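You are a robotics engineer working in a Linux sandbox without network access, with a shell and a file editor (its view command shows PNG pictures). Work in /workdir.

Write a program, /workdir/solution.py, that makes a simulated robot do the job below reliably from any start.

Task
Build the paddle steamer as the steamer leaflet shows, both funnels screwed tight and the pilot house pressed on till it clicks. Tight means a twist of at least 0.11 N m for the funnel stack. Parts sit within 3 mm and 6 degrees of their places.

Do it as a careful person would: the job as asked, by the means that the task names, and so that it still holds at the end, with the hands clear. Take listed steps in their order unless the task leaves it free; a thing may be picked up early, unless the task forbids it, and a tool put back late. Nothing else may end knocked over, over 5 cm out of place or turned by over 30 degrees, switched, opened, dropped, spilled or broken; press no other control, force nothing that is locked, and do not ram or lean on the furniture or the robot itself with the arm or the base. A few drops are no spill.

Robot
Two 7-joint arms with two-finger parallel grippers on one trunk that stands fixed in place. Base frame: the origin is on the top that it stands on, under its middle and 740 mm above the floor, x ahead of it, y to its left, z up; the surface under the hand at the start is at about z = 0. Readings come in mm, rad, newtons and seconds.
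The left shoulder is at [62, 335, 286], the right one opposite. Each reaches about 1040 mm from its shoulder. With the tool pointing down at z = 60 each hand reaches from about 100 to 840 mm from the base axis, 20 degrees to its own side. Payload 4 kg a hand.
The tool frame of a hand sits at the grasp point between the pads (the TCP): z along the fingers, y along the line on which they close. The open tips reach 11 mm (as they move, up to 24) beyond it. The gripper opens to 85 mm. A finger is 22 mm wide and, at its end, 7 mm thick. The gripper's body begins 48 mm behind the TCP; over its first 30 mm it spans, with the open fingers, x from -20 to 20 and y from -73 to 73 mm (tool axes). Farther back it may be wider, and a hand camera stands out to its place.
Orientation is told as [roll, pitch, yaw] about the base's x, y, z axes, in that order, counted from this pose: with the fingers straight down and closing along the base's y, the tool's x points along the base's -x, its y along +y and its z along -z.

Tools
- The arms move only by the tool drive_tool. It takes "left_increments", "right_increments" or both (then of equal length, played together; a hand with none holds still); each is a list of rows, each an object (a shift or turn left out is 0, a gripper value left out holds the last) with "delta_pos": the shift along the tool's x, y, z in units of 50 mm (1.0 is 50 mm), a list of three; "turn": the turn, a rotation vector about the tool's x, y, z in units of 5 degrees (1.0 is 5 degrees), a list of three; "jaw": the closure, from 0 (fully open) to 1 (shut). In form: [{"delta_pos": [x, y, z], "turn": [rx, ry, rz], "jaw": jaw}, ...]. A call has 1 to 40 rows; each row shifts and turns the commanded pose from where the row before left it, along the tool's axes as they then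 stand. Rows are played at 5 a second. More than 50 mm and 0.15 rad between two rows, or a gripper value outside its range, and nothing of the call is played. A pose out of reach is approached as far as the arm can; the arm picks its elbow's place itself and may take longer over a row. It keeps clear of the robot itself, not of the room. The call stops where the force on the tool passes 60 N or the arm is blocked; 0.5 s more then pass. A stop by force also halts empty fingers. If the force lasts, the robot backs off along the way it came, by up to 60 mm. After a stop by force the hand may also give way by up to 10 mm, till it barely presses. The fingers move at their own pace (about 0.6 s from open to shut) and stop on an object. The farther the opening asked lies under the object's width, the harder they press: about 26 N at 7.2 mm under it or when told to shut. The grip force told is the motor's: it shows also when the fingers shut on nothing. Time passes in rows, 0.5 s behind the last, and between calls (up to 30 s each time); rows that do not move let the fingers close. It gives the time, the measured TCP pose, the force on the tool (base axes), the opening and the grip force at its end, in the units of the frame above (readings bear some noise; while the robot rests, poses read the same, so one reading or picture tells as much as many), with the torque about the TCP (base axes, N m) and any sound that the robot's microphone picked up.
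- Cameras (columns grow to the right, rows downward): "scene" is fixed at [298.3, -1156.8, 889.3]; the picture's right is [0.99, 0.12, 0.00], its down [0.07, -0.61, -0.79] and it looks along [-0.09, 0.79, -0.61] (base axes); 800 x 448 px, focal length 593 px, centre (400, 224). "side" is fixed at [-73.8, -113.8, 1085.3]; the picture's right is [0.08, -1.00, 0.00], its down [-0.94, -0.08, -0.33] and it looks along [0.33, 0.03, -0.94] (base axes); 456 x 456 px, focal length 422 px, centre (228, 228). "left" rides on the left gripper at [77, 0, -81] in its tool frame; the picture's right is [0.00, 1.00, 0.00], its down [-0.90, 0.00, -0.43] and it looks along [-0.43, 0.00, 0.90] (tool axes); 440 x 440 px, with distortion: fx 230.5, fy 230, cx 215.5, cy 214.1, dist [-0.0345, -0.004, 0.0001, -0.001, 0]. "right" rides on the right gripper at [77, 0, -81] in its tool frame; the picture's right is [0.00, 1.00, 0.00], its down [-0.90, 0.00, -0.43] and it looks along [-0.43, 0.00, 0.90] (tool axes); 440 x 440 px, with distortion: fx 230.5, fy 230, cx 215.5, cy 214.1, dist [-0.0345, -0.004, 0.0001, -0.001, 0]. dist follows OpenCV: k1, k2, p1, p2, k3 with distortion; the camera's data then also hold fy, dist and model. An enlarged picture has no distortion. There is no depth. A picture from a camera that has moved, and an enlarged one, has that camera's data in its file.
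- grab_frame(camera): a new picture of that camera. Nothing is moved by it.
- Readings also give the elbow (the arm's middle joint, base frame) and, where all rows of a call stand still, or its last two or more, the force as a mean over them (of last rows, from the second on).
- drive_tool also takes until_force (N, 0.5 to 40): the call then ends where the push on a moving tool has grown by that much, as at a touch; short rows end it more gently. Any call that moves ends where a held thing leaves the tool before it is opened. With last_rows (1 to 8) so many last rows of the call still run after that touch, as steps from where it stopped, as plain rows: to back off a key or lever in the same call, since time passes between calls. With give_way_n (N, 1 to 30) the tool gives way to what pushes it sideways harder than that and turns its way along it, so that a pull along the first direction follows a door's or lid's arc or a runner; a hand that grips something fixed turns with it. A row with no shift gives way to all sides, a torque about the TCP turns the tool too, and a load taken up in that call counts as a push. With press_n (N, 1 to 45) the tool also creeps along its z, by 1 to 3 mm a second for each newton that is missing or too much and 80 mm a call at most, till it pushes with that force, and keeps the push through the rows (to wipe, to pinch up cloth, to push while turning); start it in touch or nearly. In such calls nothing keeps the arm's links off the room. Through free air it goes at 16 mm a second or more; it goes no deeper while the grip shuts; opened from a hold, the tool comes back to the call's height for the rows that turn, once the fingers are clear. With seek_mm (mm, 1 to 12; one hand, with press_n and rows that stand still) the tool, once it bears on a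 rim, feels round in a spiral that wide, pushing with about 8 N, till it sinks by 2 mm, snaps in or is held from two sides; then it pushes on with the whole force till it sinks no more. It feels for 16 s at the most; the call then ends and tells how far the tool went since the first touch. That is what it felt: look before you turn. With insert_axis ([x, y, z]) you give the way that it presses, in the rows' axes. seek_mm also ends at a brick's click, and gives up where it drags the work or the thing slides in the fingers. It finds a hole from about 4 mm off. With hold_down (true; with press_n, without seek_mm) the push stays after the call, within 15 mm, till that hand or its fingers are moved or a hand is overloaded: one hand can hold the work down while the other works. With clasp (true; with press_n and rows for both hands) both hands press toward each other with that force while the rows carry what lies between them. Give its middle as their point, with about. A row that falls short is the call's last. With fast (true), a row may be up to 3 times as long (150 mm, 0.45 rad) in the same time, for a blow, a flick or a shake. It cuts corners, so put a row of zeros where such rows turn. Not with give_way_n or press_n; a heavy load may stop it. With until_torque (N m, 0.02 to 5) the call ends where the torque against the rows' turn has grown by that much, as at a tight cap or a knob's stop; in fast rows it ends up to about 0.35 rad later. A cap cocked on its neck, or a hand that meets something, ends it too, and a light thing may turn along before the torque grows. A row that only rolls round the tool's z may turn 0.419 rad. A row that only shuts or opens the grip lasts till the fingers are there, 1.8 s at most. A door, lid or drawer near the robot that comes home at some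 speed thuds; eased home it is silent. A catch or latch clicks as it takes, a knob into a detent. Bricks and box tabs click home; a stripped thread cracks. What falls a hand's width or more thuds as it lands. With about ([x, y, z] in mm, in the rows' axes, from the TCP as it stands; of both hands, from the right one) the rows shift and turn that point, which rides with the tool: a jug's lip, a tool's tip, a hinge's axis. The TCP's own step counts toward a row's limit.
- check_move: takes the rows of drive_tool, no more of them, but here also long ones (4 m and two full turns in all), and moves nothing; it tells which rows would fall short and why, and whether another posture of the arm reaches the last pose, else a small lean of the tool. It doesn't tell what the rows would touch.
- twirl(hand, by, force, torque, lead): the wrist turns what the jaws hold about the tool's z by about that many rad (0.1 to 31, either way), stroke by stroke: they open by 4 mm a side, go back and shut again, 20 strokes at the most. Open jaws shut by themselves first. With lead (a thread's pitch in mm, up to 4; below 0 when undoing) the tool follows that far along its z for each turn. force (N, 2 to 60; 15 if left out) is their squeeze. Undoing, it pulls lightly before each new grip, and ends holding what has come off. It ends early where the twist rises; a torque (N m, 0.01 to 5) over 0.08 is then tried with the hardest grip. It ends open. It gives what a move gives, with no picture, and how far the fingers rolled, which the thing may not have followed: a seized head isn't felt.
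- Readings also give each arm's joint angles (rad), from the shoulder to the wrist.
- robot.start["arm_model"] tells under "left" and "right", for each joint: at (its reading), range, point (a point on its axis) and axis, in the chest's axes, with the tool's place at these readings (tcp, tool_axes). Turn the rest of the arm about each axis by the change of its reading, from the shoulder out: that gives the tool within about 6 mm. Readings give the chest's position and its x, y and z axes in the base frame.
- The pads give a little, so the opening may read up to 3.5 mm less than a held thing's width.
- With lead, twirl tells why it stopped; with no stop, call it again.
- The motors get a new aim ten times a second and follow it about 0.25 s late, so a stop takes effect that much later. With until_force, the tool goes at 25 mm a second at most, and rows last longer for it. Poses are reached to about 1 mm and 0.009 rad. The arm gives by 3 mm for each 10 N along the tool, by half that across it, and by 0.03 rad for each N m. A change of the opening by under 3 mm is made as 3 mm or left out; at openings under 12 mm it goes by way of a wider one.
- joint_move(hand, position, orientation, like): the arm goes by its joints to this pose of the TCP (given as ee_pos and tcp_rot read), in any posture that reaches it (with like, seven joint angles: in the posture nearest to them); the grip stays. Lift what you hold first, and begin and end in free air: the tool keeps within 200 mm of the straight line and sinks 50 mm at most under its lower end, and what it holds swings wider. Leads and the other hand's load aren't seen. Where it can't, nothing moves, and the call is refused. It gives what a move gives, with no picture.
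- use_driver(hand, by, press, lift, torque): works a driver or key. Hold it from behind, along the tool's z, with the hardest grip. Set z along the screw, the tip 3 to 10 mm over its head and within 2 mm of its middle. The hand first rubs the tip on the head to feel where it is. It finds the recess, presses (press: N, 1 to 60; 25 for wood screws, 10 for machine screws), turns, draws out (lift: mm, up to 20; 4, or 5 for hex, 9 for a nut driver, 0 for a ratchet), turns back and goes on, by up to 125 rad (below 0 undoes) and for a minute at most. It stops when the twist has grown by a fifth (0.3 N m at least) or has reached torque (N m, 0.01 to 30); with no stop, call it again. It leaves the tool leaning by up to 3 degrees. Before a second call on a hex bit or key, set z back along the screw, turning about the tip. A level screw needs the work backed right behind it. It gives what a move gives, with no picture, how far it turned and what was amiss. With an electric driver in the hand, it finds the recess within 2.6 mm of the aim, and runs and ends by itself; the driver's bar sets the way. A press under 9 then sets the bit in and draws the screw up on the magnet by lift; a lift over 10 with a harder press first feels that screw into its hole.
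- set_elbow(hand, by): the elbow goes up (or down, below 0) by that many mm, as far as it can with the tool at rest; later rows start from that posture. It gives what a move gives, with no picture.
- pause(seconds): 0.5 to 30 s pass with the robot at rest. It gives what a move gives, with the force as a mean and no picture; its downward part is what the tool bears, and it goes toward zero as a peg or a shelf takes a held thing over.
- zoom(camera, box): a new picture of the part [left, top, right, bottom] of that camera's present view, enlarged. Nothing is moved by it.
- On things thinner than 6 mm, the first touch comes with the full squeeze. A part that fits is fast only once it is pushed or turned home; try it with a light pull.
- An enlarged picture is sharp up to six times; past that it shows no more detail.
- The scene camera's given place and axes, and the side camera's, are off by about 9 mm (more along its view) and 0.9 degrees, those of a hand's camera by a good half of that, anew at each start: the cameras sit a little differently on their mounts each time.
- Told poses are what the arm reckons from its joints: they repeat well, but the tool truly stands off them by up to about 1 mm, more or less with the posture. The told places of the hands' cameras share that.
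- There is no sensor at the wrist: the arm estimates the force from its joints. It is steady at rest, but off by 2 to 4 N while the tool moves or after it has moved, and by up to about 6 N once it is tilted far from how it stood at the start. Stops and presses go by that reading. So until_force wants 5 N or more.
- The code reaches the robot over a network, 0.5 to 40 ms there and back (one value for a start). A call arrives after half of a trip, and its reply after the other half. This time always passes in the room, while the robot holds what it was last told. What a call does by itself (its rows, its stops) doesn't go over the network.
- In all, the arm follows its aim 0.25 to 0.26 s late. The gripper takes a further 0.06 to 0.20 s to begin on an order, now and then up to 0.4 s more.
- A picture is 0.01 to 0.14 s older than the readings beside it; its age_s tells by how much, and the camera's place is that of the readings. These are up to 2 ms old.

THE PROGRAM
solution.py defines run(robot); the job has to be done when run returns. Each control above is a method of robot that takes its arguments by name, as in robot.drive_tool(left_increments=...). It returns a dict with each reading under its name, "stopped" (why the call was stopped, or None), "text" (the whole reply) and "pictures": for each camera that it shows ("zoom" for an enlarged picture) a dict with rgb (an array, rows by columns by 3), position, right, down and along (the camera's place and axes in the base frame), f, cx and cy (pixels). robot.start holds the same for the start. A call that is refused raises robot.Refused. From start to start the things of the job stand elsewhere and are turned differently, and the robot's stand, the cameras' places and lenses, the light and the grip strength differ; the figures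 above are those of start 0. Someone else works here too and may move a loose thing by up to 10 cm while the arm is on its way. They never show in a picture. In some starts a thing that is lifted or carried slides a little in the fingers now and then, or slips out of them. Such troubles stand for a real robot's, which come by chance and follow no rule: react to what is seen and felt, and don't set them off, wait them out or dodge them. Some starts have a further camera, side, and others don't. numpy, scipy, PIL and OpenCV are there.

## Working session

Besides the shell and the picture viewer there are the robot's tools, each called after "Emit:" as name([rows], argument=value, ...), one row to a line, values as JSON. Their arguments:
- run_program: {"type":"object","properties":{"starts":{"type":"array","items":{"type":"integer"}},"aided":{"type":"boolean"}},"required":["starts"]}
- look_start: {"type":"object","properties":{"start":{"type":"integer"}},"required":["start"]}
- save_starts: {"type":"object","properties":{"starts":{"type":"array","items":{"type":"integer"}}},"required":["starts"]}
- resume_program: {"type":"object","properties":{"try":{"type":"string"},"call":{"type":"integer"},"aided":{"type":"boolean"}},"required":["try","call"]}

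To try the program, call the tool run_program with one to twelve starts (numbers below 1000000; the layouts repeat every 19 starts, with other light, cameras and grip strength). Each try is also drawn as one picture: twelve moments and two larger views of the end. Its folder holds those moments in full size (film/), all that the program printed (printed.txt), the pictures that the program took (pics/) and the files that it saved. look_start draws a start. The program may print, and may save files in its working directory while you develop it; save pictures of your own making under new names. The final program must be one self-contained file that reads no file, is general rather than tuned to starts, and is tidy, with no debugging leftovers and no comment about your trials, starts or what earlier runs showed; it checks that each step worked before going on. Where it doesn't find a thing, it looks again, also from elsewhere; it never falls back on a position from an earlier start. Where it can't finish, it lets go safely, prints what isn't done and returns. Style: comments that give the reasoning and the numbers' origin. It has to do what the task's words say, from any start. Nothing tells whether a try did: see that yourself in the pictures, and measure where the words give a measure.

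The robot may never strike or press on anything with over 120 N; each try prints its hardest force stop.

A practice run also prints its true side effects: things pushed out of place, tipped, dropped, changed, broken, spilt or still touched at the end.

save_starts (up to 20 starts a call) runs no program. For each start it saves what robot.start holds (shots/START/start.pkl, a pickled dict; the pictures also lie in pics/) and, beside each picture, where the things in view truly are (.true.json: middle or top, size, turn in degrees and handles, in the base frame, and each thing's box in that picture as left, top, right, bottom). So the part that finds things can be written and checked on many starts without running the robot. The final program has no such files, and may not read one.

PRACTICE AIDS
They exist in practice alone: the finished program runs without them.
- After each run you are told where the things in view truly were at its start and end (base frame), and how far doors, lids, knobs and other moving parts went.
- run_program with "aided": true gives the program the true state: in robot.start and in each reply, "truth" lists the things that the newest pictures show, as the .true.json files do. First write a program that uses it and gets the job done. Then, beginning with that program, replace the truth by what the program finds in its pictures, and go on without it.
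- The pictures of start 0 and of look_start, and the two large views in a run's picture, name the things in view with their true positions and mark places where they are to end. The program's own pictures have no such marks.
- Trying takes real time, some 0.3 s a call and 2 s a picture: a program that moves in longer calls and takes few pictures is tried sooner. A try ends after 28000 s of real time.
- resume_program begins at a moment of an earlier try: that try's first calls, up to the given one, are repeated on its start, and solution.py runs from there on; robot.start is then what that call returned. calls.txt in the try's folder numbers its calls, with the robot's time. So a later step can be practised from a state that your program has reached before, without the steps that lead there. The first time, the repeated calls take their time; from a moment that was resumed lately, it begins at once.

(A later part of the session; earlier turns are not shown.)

View /workdir/v/a.png

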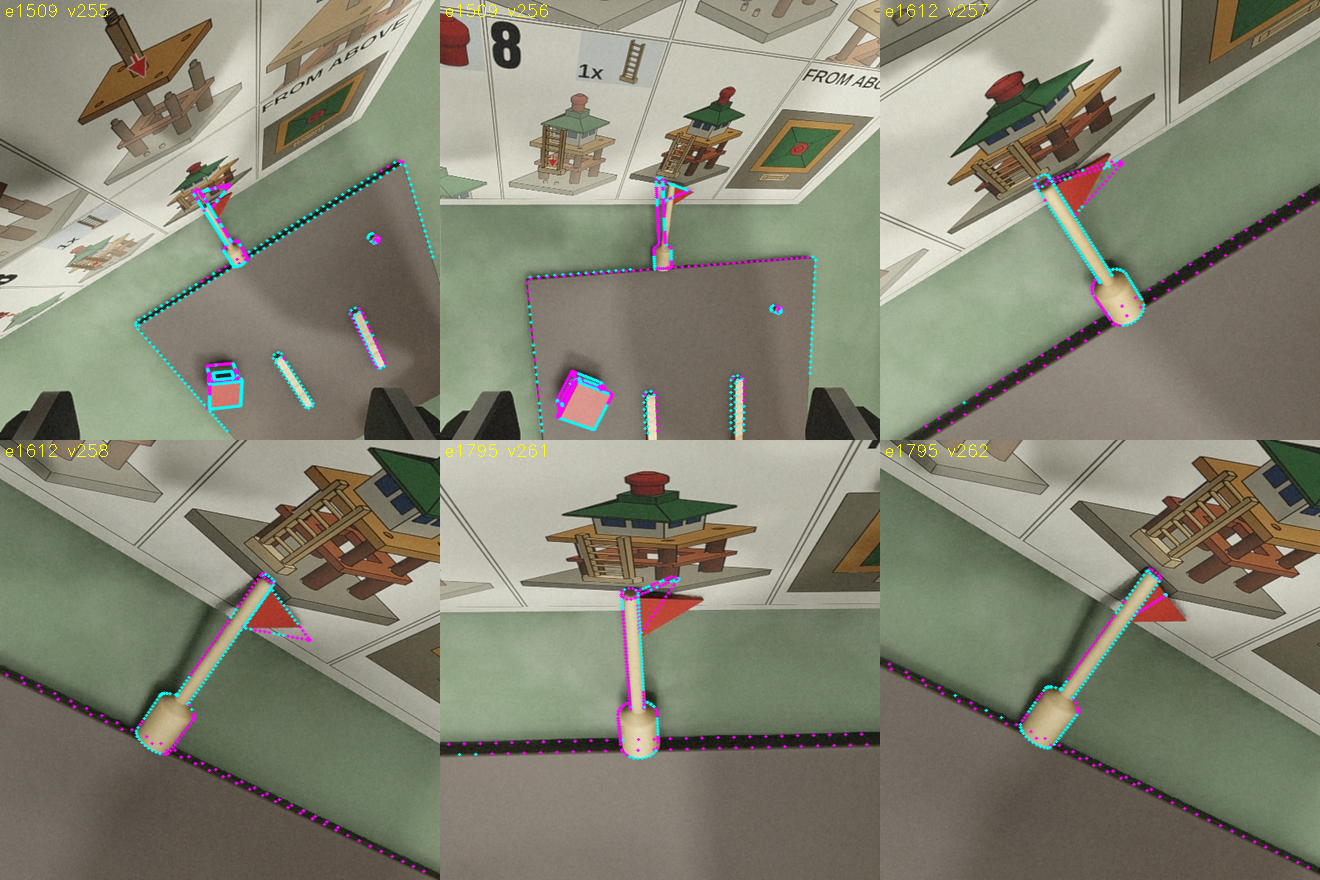

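```bash
cd /workdir && wc -l src/*.py && cat src/i_build.py
```

```text
   162 src/a_geometry.py
   172 src/b_shape.py
   175 src/c_parts.py
   291 src/d_vision.py
   313 src/e_arm.py
   208 src/f_world.py
   130 src/g_plan.py
   211 src/h_eyes.py
   430 src/i_build.py
  2092 total

# ----------------------------------------------------------------------------------------------
# Handling: taking a part, and putting it down on the table or on its seat.
# ----------------------------------------------------------------------------------------------

TOUCH = 8.0  # N; the force reading is off by up to 4 N in motion


class Handler(Scout):

    def over(self, arm, tools, width, costs=0.0, but=None):
        """Goes high over the best of these tool poses, in a posture that serves for the stroke down to it."""
        if not len(tools):
            raise NoWay("the part is held the wrong way for that")
        q, more = stroke_costs(arm, tools, np.full(len(tools), width), self.solids(arm, but), self.top)
        return self.go(arm, risen(tools, arm.balls, self.top), costs + more + slant_cost(tools), q)

    def lower(self, arm, tool, gap=None):
        """Over a tool pose and down to it, through what should be free air. Close to its own shoulder the arm
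        now and then feels a force that isn't there, so only a second stop at the same height counts."""
        last = np.inf
        while self.drive(arm, pose([*tool[:2, 3], arm.aim[2, 3]], tool[:3, :3]), tool, step=5, gap=gap,
                         until_force=1.5 * TOUCH):
            if last - arm.tool[2, 3] < 2:
                raise Trouble(f"the {arm.name} hand met something on its way down")
            last = arm.tool[2, 3]

    def confirm(self, thing, views, fresh, sure=True):
        """Brings a thing's pose up to date with fresh views, which join the earlier ones unless it has been
        moved since. If it can't be made out any more, it is lost, or (not sure) taken to be in the dark."""
        kind, others = self.guise(thing)
        shape, others = kind.shape, solids_of(others)
        if paint_seen(shape, thing.pose, fresh, others)[0].sum() < 0.03 * shape.areas.sum():
            return  # it is hidden
        turns = kind.alike[:1 if thing is self.hull else None]
        if views:
            self.track(thing, views + fresh, 4, turns)
            if fit(shape, thing.pose, fresh, 0.9, others, belief(thing.pose, 0.2, 0.002))[1] > 0.45:
                return views.extend(fresh)
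        if sure:
            if not self.track(thing, fresh, 6, turns):
                thing.lost = True
                raise Trouble(f"the {thing.kind.name} is not where it was")
            views[:] = fresh

    def reach(self, plan):
        """Brings the open jaws round a thing. It is looked at from high up, from just over it and from
        between the jaws, as it may be moved at any time."""
        arm, thing, planned, views = plan.arm, plan.thing, plan.thing.pose, []
        self.over(arm, planned[None] @ plan.tool, plan.width, but=thing)
        for stage in range(3):
            self.confirm(thing, views, self.snap(arm, thing.corners, 8 if stage else 20), stage < 2)
            thing.pose = nearest(thing.kind, thing.pose, planned)
            tool, change = thing.pose @ plan.tool, difference(thing.pose, planned)
            gap, cost = opening(tool[None], plan.width, self.solids(arm, thing))
            if norm(change[:3]) > 20 or norm(change[3:]) > 0.2 or cost[0] == np.inf:
                raise Trouble(f"the {thing.kind.name} lies otherwise than was thought")
            if stage == 0:
                self.lower(arm, risen(tool, hand_balls(gap[0]), thing.corners[:, 2].max() + 12 - HEADROOM), gap=gap[0])
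            elif norm(difference(tool, arm.aim)[:3]) > 1.5:
                self.lower(arm, tool, gap=gap[0])

    def pick_up(self, plan):
        arm, thing = plan.arm, plan.thing
        self.reach(plan)
        gap = arm.gap
        self.jaws(arm, 0)
        if not -5 < arm.gap - plan.width < 2:  # the pads give by up to 3.5 mm
            self.jaws(arm, gap)
            raise Trouble(f"the jaws did not close well on the {thing.kind.name}")
        arm.held, arm.grip, arm.width = thing, inverse(arm.tool) @ thing.pose, plan.width
        self.check_grip(arm)
        self.drive(arm, shifted(arm.aim, 15 * Z), step=5)
        self.rise(arm)

    def check_grip(self, arm):
        """Measures how the part sits in the hand. Across the pads it goes with the fingers. One view can't tell
        its distance well, so along the pads the old grip stands unless the part has plainly slid or swung."""
        kind, T, axes = arm.held.kind, arm.tool @ arm.grip, arm.tool[:3, :3]
        views = self.snap(arm, apply(T, kind.shape.corners), 10, held_hides=False)
        pads, others = arm.tool @ pose((tip_reach(arm.width) - 8) * Z), solids_of(self.standing())
        shown = paint_seen(kind.shape, T, views, others)[0].sum() + 1

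        def best(T, moves, span, shift, turn):
            starts = pads @ pose(moves[:, :3], rot(Y, moves[:, 3])) @ inverse(pads) @ T
            known = [shift, 2, shift], [0.02, turn, 0.02], axes
            fits = [fit(kind.shape, start, views, span, others, belief(start, *known)) for start in starts]
            # A pose that would hide most of the part fits anything, so that counts against it.
            return max(((T, share * min(1, 0.3 + paint_seen(kind.shape, T, views, others)[0].sum() / shown))
                        for T, share in fits), key=lambda found: found[1])

        T, share = best(T, np.outer([0, -1.5, 1.5], [0, 1, 0, 0]), 1.5, 0.6, 0.02)
        for slides, turns, good in ((range(-9, 10, 3), [0], 0.92), ((-12, -6, 0, 6, 12), (-0.4, -0.2, 0.2, 0.4), 0.6)):
            if share < good:
                moves = np.array([(0.7 * way, 0, 0.7 * way, turn) for way in slides for turn in turns])
                found, new = best(T, moves, 3.5, 4, 0.1)
                if new > share + 0.1:
                    T, share = found, new
        arm.grip = inverse(arm.tool) @ T

    def let_go(self, arm):
        gap = opening(arm.tool[None], arm.width, self.solids(arm))[0][0]
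        thing, arm.held = arm.held, None
        self.put(thing, arm.tool @ arm.grip)
        self.jaws(arm, gap)

    def feel_down(self, arm, tool, entry):
        """Down to 2 mm under a tool pose, or till a touch; gives the height left. A stop comes 0.25 s late,
        so the rows are 1 mm long where a touch is to be expected: round the entry, and at the end."""
        for _ in range(4):
            heights = [arm.aim[2, 3] - tool[2, 3]]
            while heights[-1] > -2:
                heights.append(heights[-1] - (4 if 7 < heights[-1] < entry - 5 else 1))
            self.drive(arm, *shifted(tool, np.outer(heights, Z)), step=5, until_force=TOUCH)
            left = arm.tool[2, 3] - tool[2, 3]
            if left < 2 or left > heights[0] - 1:  # otherwise the touch may have been a false one
                break
        return left

    def push(self, arm, force, rows, **options):
        """Presses straight down through the rows."""
        self.rows(arm, rows, press_n=force, insert_axis=(-arm.tool[2, :3]).tolist(), **options)
        arm.aim = arm.tool

    def set_down(self, arm, planned=None):
        """Stands the held part where that was planned, else on a free spot and as upright as the grip allows."""
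        thing = arm.held
        choices = (free_places(thing, rank, self.standing(), self.room, self.arms) for rank in range(len(thing.kind.rests)))
        for goals, costs in itertools.chain([] if planned is None else [(planned[None], np.zeros(1))], choices):
            tools = goals @ inverse(arm.grip)
            keep = (tilt(tools) < 68) & (np.abs(tools[:, 2, 1]) < 0.55)
            with contextlib.suppress(NoWay):
                goal = goals[keep][self.over(arm, tools[keep], arm.width, costs[keep])]
                break
        else:
            raise Trouble(f"there is no free place for the {thing.kind.name}")
        for height in (20, 4):
            self.check_grip(arm)
            tool = goal @ inverse(arm.grip)
            self.lower(arm, shifted(tool, height * Z))
        if self.feel_down(arm, shifted(tool, -3 * Z), 0) > 7:
            raise Trouble(f"the spot for the {thing.kind.name} was not free")
        self.let_go(arm)

    def side_look(self, arm, base):
        """The held part hides its seat from right above, so the hand first goes aside for a look."""
        high, posture = arm.aim, arm.joints
        tools = shifted(high, np.concatenate([ANY_TURN[::3, 0] * way for way in (60, 110)]))
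        points = base.corners[::3]
        screen, seen = hand_screen(arm.gap) + arm.held.kind.shape.solids.at(arm.grip), []
        for tool in tools:
            p = apply(inverse(tool @ CAMERA_MOUNT), points)
            eye = (tool @ CAMERA_MOUNT)[:3, 3]
            seen.append((~screen.at(tool).hide(eye, points) & (np.abs(p[:, :2]).max(1) < 0.85 * p[:, 2])).mean())
        views = []
        with contextlib.suppress(NoWay):
            self.go(arm, tools, norm(difference(tools, high)[:, :3]) / 100 - 5 * np.array(seen))
            self.confirm(base, views, self.snap(arm, base.corners, 12))
            self.travel(arm, arm.follow(posture, high))
        return views

    def fit_on(self, arm, seat):
        """Lines the held part up over its seat and lowers it there."""
        thing, kind = arm.held, arm.held.kind
        seats = seat @ kind.seatings
        tools = self.hull.pose @ seats @ inverse(arm.grip)
        keep = (tilt(tools) < 55) & (np.abs(tools[:, 2, 1]) < 0.55)
        # The wrist is wound back for a funnel, whose thread has to take before the fingers first open.
        rolls = np.nan_to_num(arm.solve(tools[keep], np.zeros(keep.sum()))[:, 6]) * arm.roll_sign
        seat = seats[keep][self.over(arm, tools[keep], arm.width, np.abs(rolls + 1.5) * (kind is FUNNEL))]
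        views = self.side_look(arm, self.hull)
        for height in (kind.entry + 6, kind.entry + 3):
            self.check_grip(arm)
            self.confirm(self.hull, views, self.snap(arm, self.hull.corners, 8))
            goal = self.hull.pose @ seat
            if kind is HOUSE:  # its peg is on the roof, which has some play on the posts
                roof = next(part for part in self.things if part.kind is ROOF)
                self.track(roof, views + self.snap(arm, roof.corners, 8), 3)
                goal = roof.pose @ inverse(roof.seat) @ seat
            tool = goal @ inverse(arm.grip)
            self.lower(arm, shifted(tool, height * Z))
        enough = kind.entry - 1.5 if kind in (FUNNEL, HOUSE) else 2
        left = self.feel_down(arm, tool, kind.entry)
        if left > enough:
            self.push(arm, 10, [{}] * 3, seek_mm=5)
            left = self.feel_down(arm, pose([*arm.aim[:2, 3], tool[2, 3]], tool[:3, :3]), kind.entry)
        self.check_grip(arm)
        if (arm.tool @ arm.grip)[2, 3] - goal[2, 3] > enough + 0.5:
            raise Trouble(f"the {kind.name} stuck over its seat")
        # Across the pads the fingers give; otherwise a funnel has to be on the axis that the wrist turns about.
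        if kind is FUNNEL and (abs(apply(arm.grip, 45 * Z[None])[0, 0]) > 2.5 or tilt(arm.grip) > 4.5):
            raise NoWay("the funnel is held off the wrist's axis")


# ----------------------------------------------------------------------------------------------
# Building.
# ----------------------------------------------------------------------------------------------

TIGHT = 0.11  # N m, from the task
SNUG = 0.05  # N m; the steamer's own weight holds it against about 0.12 before it turns on the table


class Builder(Handler):

    def choose(self, thing, goals, costs, most_tilt):
        """The better arm's plan. Changing arms takes time, so the parked one has to be clearly better."""
        plans = [best_plan(arm, thing, goals, costs + (np.abs(arm.joints - PARKED).max() < 0.2),
                           self.solids(arm, thing), self.top, most_tilt, self.rng) for arm in self.arms]
        return min(filter(None, plans), key=lambda plan: plan.cost, default=None)

    def onward(self, thing, seat):
        """A plan that takes an upright part to its seat, or stands another one more nearly upright."""
        kind = thing.kind
        rank = rest_of(kind, thing.pose)[0]
        if rank == 0:
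            goals = self.hull.pose @ seat @ kind.seatings
            plan = self.choose(thing, goals, np.zeros(len(goals)), (47, 1 if kind is FUNNEL else 47))
            return plan and plan._replace(goal=None)
        plans = (self.choose(thing, *free_places(thing, lower, self.standing(), self.room, self.arms), (62, 62))
                 for lower in range(rank))
        return next(filter(None, plans), None)

    def shift(self, thing):
        """Plans that move a part as it lies, each to another place or heading."""
        thing.pose = tidied(thing.kind, thing.pose)
        goals, costs = free_places(thing, rest_of(thing.kind, thing.pose)[0], self.standing(), self.room, self.arms)
        while plan := self.choose(thing, goals, costs, (62, 62)):
            yield plan
            change = difference(goals, plan.goal)
            costs = costs + np.where(norm(change[:, 3:]) < 0.8, np.where(norm(change[:, :3]) < 60, np.inf, 1), 0)

    def plan(self, thing, seat):
        """Onward if that can be done. Else the part is first moved to where it can be done, or a loose part
        that is in the way of the fingers is moved off."""
        thing.pose = start = tidied(thing.kind, thing.pose)
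        plan = self.onward(thing, seat)
        if plan:
            return plan
        for plan in itertools.islice(self.shift(thing), 12):
            thing.pose = tidied(thing.kind, plan.goal)
            helps, thing.pose = self.onward(thing, seat), start
            if helps:
                return plan
        gaps = {other: thing.solids.clearance(other.corners, reach=50).min() for other in self.standing(thing)
                if other.kind.pinches and other.seat is None}
        for other in sorted(gaps, key=gaps.get):
            for plan in self.shift(other) if gaps[other] < 50 else ():
                return plan
        thing.lost = True  # perhaps it was not seen rightly
        raise Trouble(f"there is no room to take hold of the {thing.kind.name}")

    def offset(self, thing, seat):
        """How far a part is off its seat: sideways and upwards in mm, leaning and turned in degrees.
        The wheel is free to spin."""
        change = difference(nearest(thing.kind, inverse(self.hull.pose) @ thing.pose, seat), seat)
        lean = norm(change[3:5] * [1, thing.kind is not WHEEL])
        return norm(change[:2]), change[2], np.degrees(lean), np.degrees(abs(change[5]))

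    def in_place(self, thing, seat, height=2.5):
        """Within the task's 3 mm and 6 degrees, less a little for the error of the fit. What has clicked
        can't be bettered, so it is given all of that."""
        aside, up, lean, turn = self.offset(thing, seat)
        return not thing.lost and aside < 2.5 and -5 < up < height and lean < 5 and turn < (6 if thing.fast else 3.5)

    def wrench(self, arm, start, degrees):
        """One stroke with the hardest grip, worth about 0.01 N m a degree till the pads slip; gives the twist
        that the funnel then bears. The hand pushes meanwhile, so that the table holds the steamer better than the
        pads do. The torque reading drifts as the arm moves, so the twist is taken from its fall when they open."""
        gap = arm.gap
        for _ in range(2):  # the first move after a push sinks by as much as the arm gave
            arm.aim = arm.tool
            self.drive(arm, start)
        self.jaws(arm, 0)
        self.push(arm, 0.27 * arm.squeeze, [{}] * 4 + [{"turn": [0, 0, degrees / 15]}] * 3 + [{}] * 2)
        loaded = arm.moment[2]
        self.rows(arm, [{"jaw": closure(gap)}] + [{}] * 4)
        arm.aim = arm.tool
        return loaded - arm.moment[2]

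    def tighten(self, arm, funnel):
        """Runs the funnel between the jaws down its thread (three turns), and then wrenches it tight, gently at
        first so as not to strip it. The twist is read to about 0.03 N m, so two strokes have to show that much
        more than is asked, or one stroke three times that much."""
        arm.held, twists = None, [0, 0]
        for _ in range(4):
            reply = self.call(arm, "twirl", hand=arm.name, by=31.0, force=15, torque=SNUG, lead=THREAD_PITCH)
            arm.aim = arm.tool
            start = arm.tool @ pose(axes=rot(Z, min(arm.high[6] - 0.7 - arm.joints[6] * arm.roll_sign, 0)))
            for stroke, degrees in enumerate((6, 6, 12, 12, 12, 12) if reply["stopped"] else ()):
                twists.append(self.wrench(arm, start, degrees))
                funnel.fast = max(sorted(twists)[-2] - 0.03, max(twists) - 0.09) > TIGHT
                if funnel.fast:
                    return
                if stroke > 1 and max(twists[-2:]) < SNUG:  # it is still running down
                    break
        funnel.fast = sorted(twists)[-2] > TIGHT

    def press(self, house):
        """Presses on the house's roof with the shut finger tips, harder and harder till it clicks.
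        In the grip it would slide at about 17 N."""
        tools = pose(apply(house.pose, 30 * Z[None])[0] + tip_reach(0) * Z, ANY_TURN @ TOOL_DOWN)
        for arm in sorted(self.arms, key=lambda arm: norm(arm.tool[:3, 3] - house.middle)):
            with contextlib.suppress(NoWay):
                tool = tools[self.over(arm, tools, 0, but=house)]
                break
        else:
            raise Trouble("neither hand gets over the pilot house")
        self.confirm(self.hull, [], self.snap(arm, self.hull.corners, 8))
        self.inspect(house, self.snap(arm, house.corners, 8))
        if house.lost or norm(house.middle[:2] - tool[:2, 3]) > 4:
            raise Trouble("the pilot house is not where it was")
        self.lower(arm, shifted(tool, 8 * Z), gap=0)
        self.feel_down(arm, tool, 0)
        for force in (15, 25, 35, 45):
            self.push(arm, force, [{}] * 6)
            if self.clicked:
                break
        else:  # the reading may be 4 N too high, and press_n goes no higher; the arm gives by 3 mm for 10 N
            self.drive(arm, shifted(arm.aim, -16 * Z), step=1)
        house.fast = self.clicked
        self.drive(arm, shifted(arm.aim, 40 * Z), gap=40)
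        return arm

    def inspect(self, thing, views):
        """Fits a part that should be on its seat. The wheel may have spun."""
        kind, others = thing.kind, solids_of(self.standing(thing))
        starts = thing.pose @ kind.alike[:None if kind is WHEEL else 1]
        merit, T = better(*(sighting(kind, *fit(kind.shape, start, views, span, others, belief(start, 1.5, 0.04)), views, others)
                            for start in starts for span in (3, 1.5)))
        thing.pose, thing.lost = T if merit else thing.pose, not merit

    def look_over(self, arm, thing):
        """Looks at a part that has just been let go, from where the hand is and from higher up."""
        views = self.snap(arm, thing.corners, 8)
        self.rise(arm)
        views += self.snap(arm, thing.corners, 8) + self.snap(arm, self.hull.corners, 8)
        try:
            self.confirm(self.hull, [], views)
        except Trouble:
            self.regain(self.hull)
            views = self.two_views(thing.middle, 230, 20 + thing.kind.shape.radius)
        self.inspect(thing, views)

    def advance(self, thing, seat, give_up_grip):
        """Takes one part a stage further towards being built in."""
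        kind, arm = thing.kind, next((arm for arm in self.arms if arm.held), None)
        guided = not arm and self.in_place(thing, seat, kind.entry)
        if arm and (give_up_grip or arm.held is not thing):
            return self.set_down(arm)
        if thing.fast:  # it must not be pulled at; it can only have been seen wrongly
            thing.lost = True
            return None
        if kind is HOUSE and guided:
            return self.look_over(self.press(thing), thing)
        if not arm:
            plan = self.plan(thing, seat)
            arm, self.clicked = plan.arm, False
            if kind is FUNNEL and guided and plan.goal is None:
                self.reach(plan)
            else:
                self.pick_up(plan)
            if plan.goal is not None:
                return self.set_down(arm, plan.goal)
        if arm.held:
            self.fit_on(arm, seat)
        if kind is FUNNEL:
            thing.pose = self.hull.pose @ seat
            self.tighten(arm, thing)
        else:
            thing.fast = kind is HOUSE and self.clicked
            self.let_go(arm)
        return self.look_over(arm, thing)

    def build_in(self, kind, seat):
        """One step of the leaflet. Whatever goes wrong, it goes on from where the part then is."""
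        thing = min((thing for thing in self.things if thing.kind is kind and thing.seat is None), key=lambda t: t.lost)
        misses = 0
        for _ in range(14):
            try:
                for lost in (self.hull, thing):
                    if lost.lost:
                        self.regain(lost)
                held = any(arm.held for arm in self.arms)
                if not held and self.in_place(thing, seat) and thing.fast == (kind in (FUNNEL, HOUSE)):
                    thing.seat = seat
                    return self.put(self.hull, self.hull.pose)
                misses *= held
                self.advance(thing, seat, misses > 2)
            except NoWay:
                misses = 3
            except Trouble:
                misses += 1
        raise Trouble(f"the {kind.name} could not be built in")

    def review(self):
        """The barrels, the wheel and the flagstaff only lie in their seats: any that has been jogged out
        by the later steps is put back."""
        for kinds in ((WHEEL,), (BARREL, FLAGSTAFF)):
            parts = [thing for thing in self.things if thing.kind in kinds]
            middle = np.mean([part.middle for part in parts], 0)
            views = self.two_views(middle, 230, 60)
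            self.confirm(self.hull, [], views)
            for part in parts:
                self.inspect(part, views)
                if not self.in_place(part, part.seat):
                    seat, part.seat = part.seat, None
                    self.build_in(part.kind, seat)

    def clear_away(self):
        """Puts down what a hand still holds, and takes both hands out of the way."""
        for arm in self.arms:
            for _ in range(3):
                with contextlib.suppress(Trouble):
                    if arm.held:
                        self.set_down(arm)
                    self.park(arm)


def run(robot):
    builder = Builder(robot)
    try:
        builder.survey()
        for kind, seat in STEPS:
            builder.build_in(kind, pose(seat))
        builder.review()
    except Trouble as trouble:
        done = [thing.kind for thing in builder.things if thing.seat is not None]
        left = collections.Counter(kind for kind, _ in STEPS) - collections.Counter(done)
        print(f"Stopped: {trouble}. Not built in: {', '.join(kind.name for kind in left.elements()) or 'nothing'}.")
    builder.clear_away()
```

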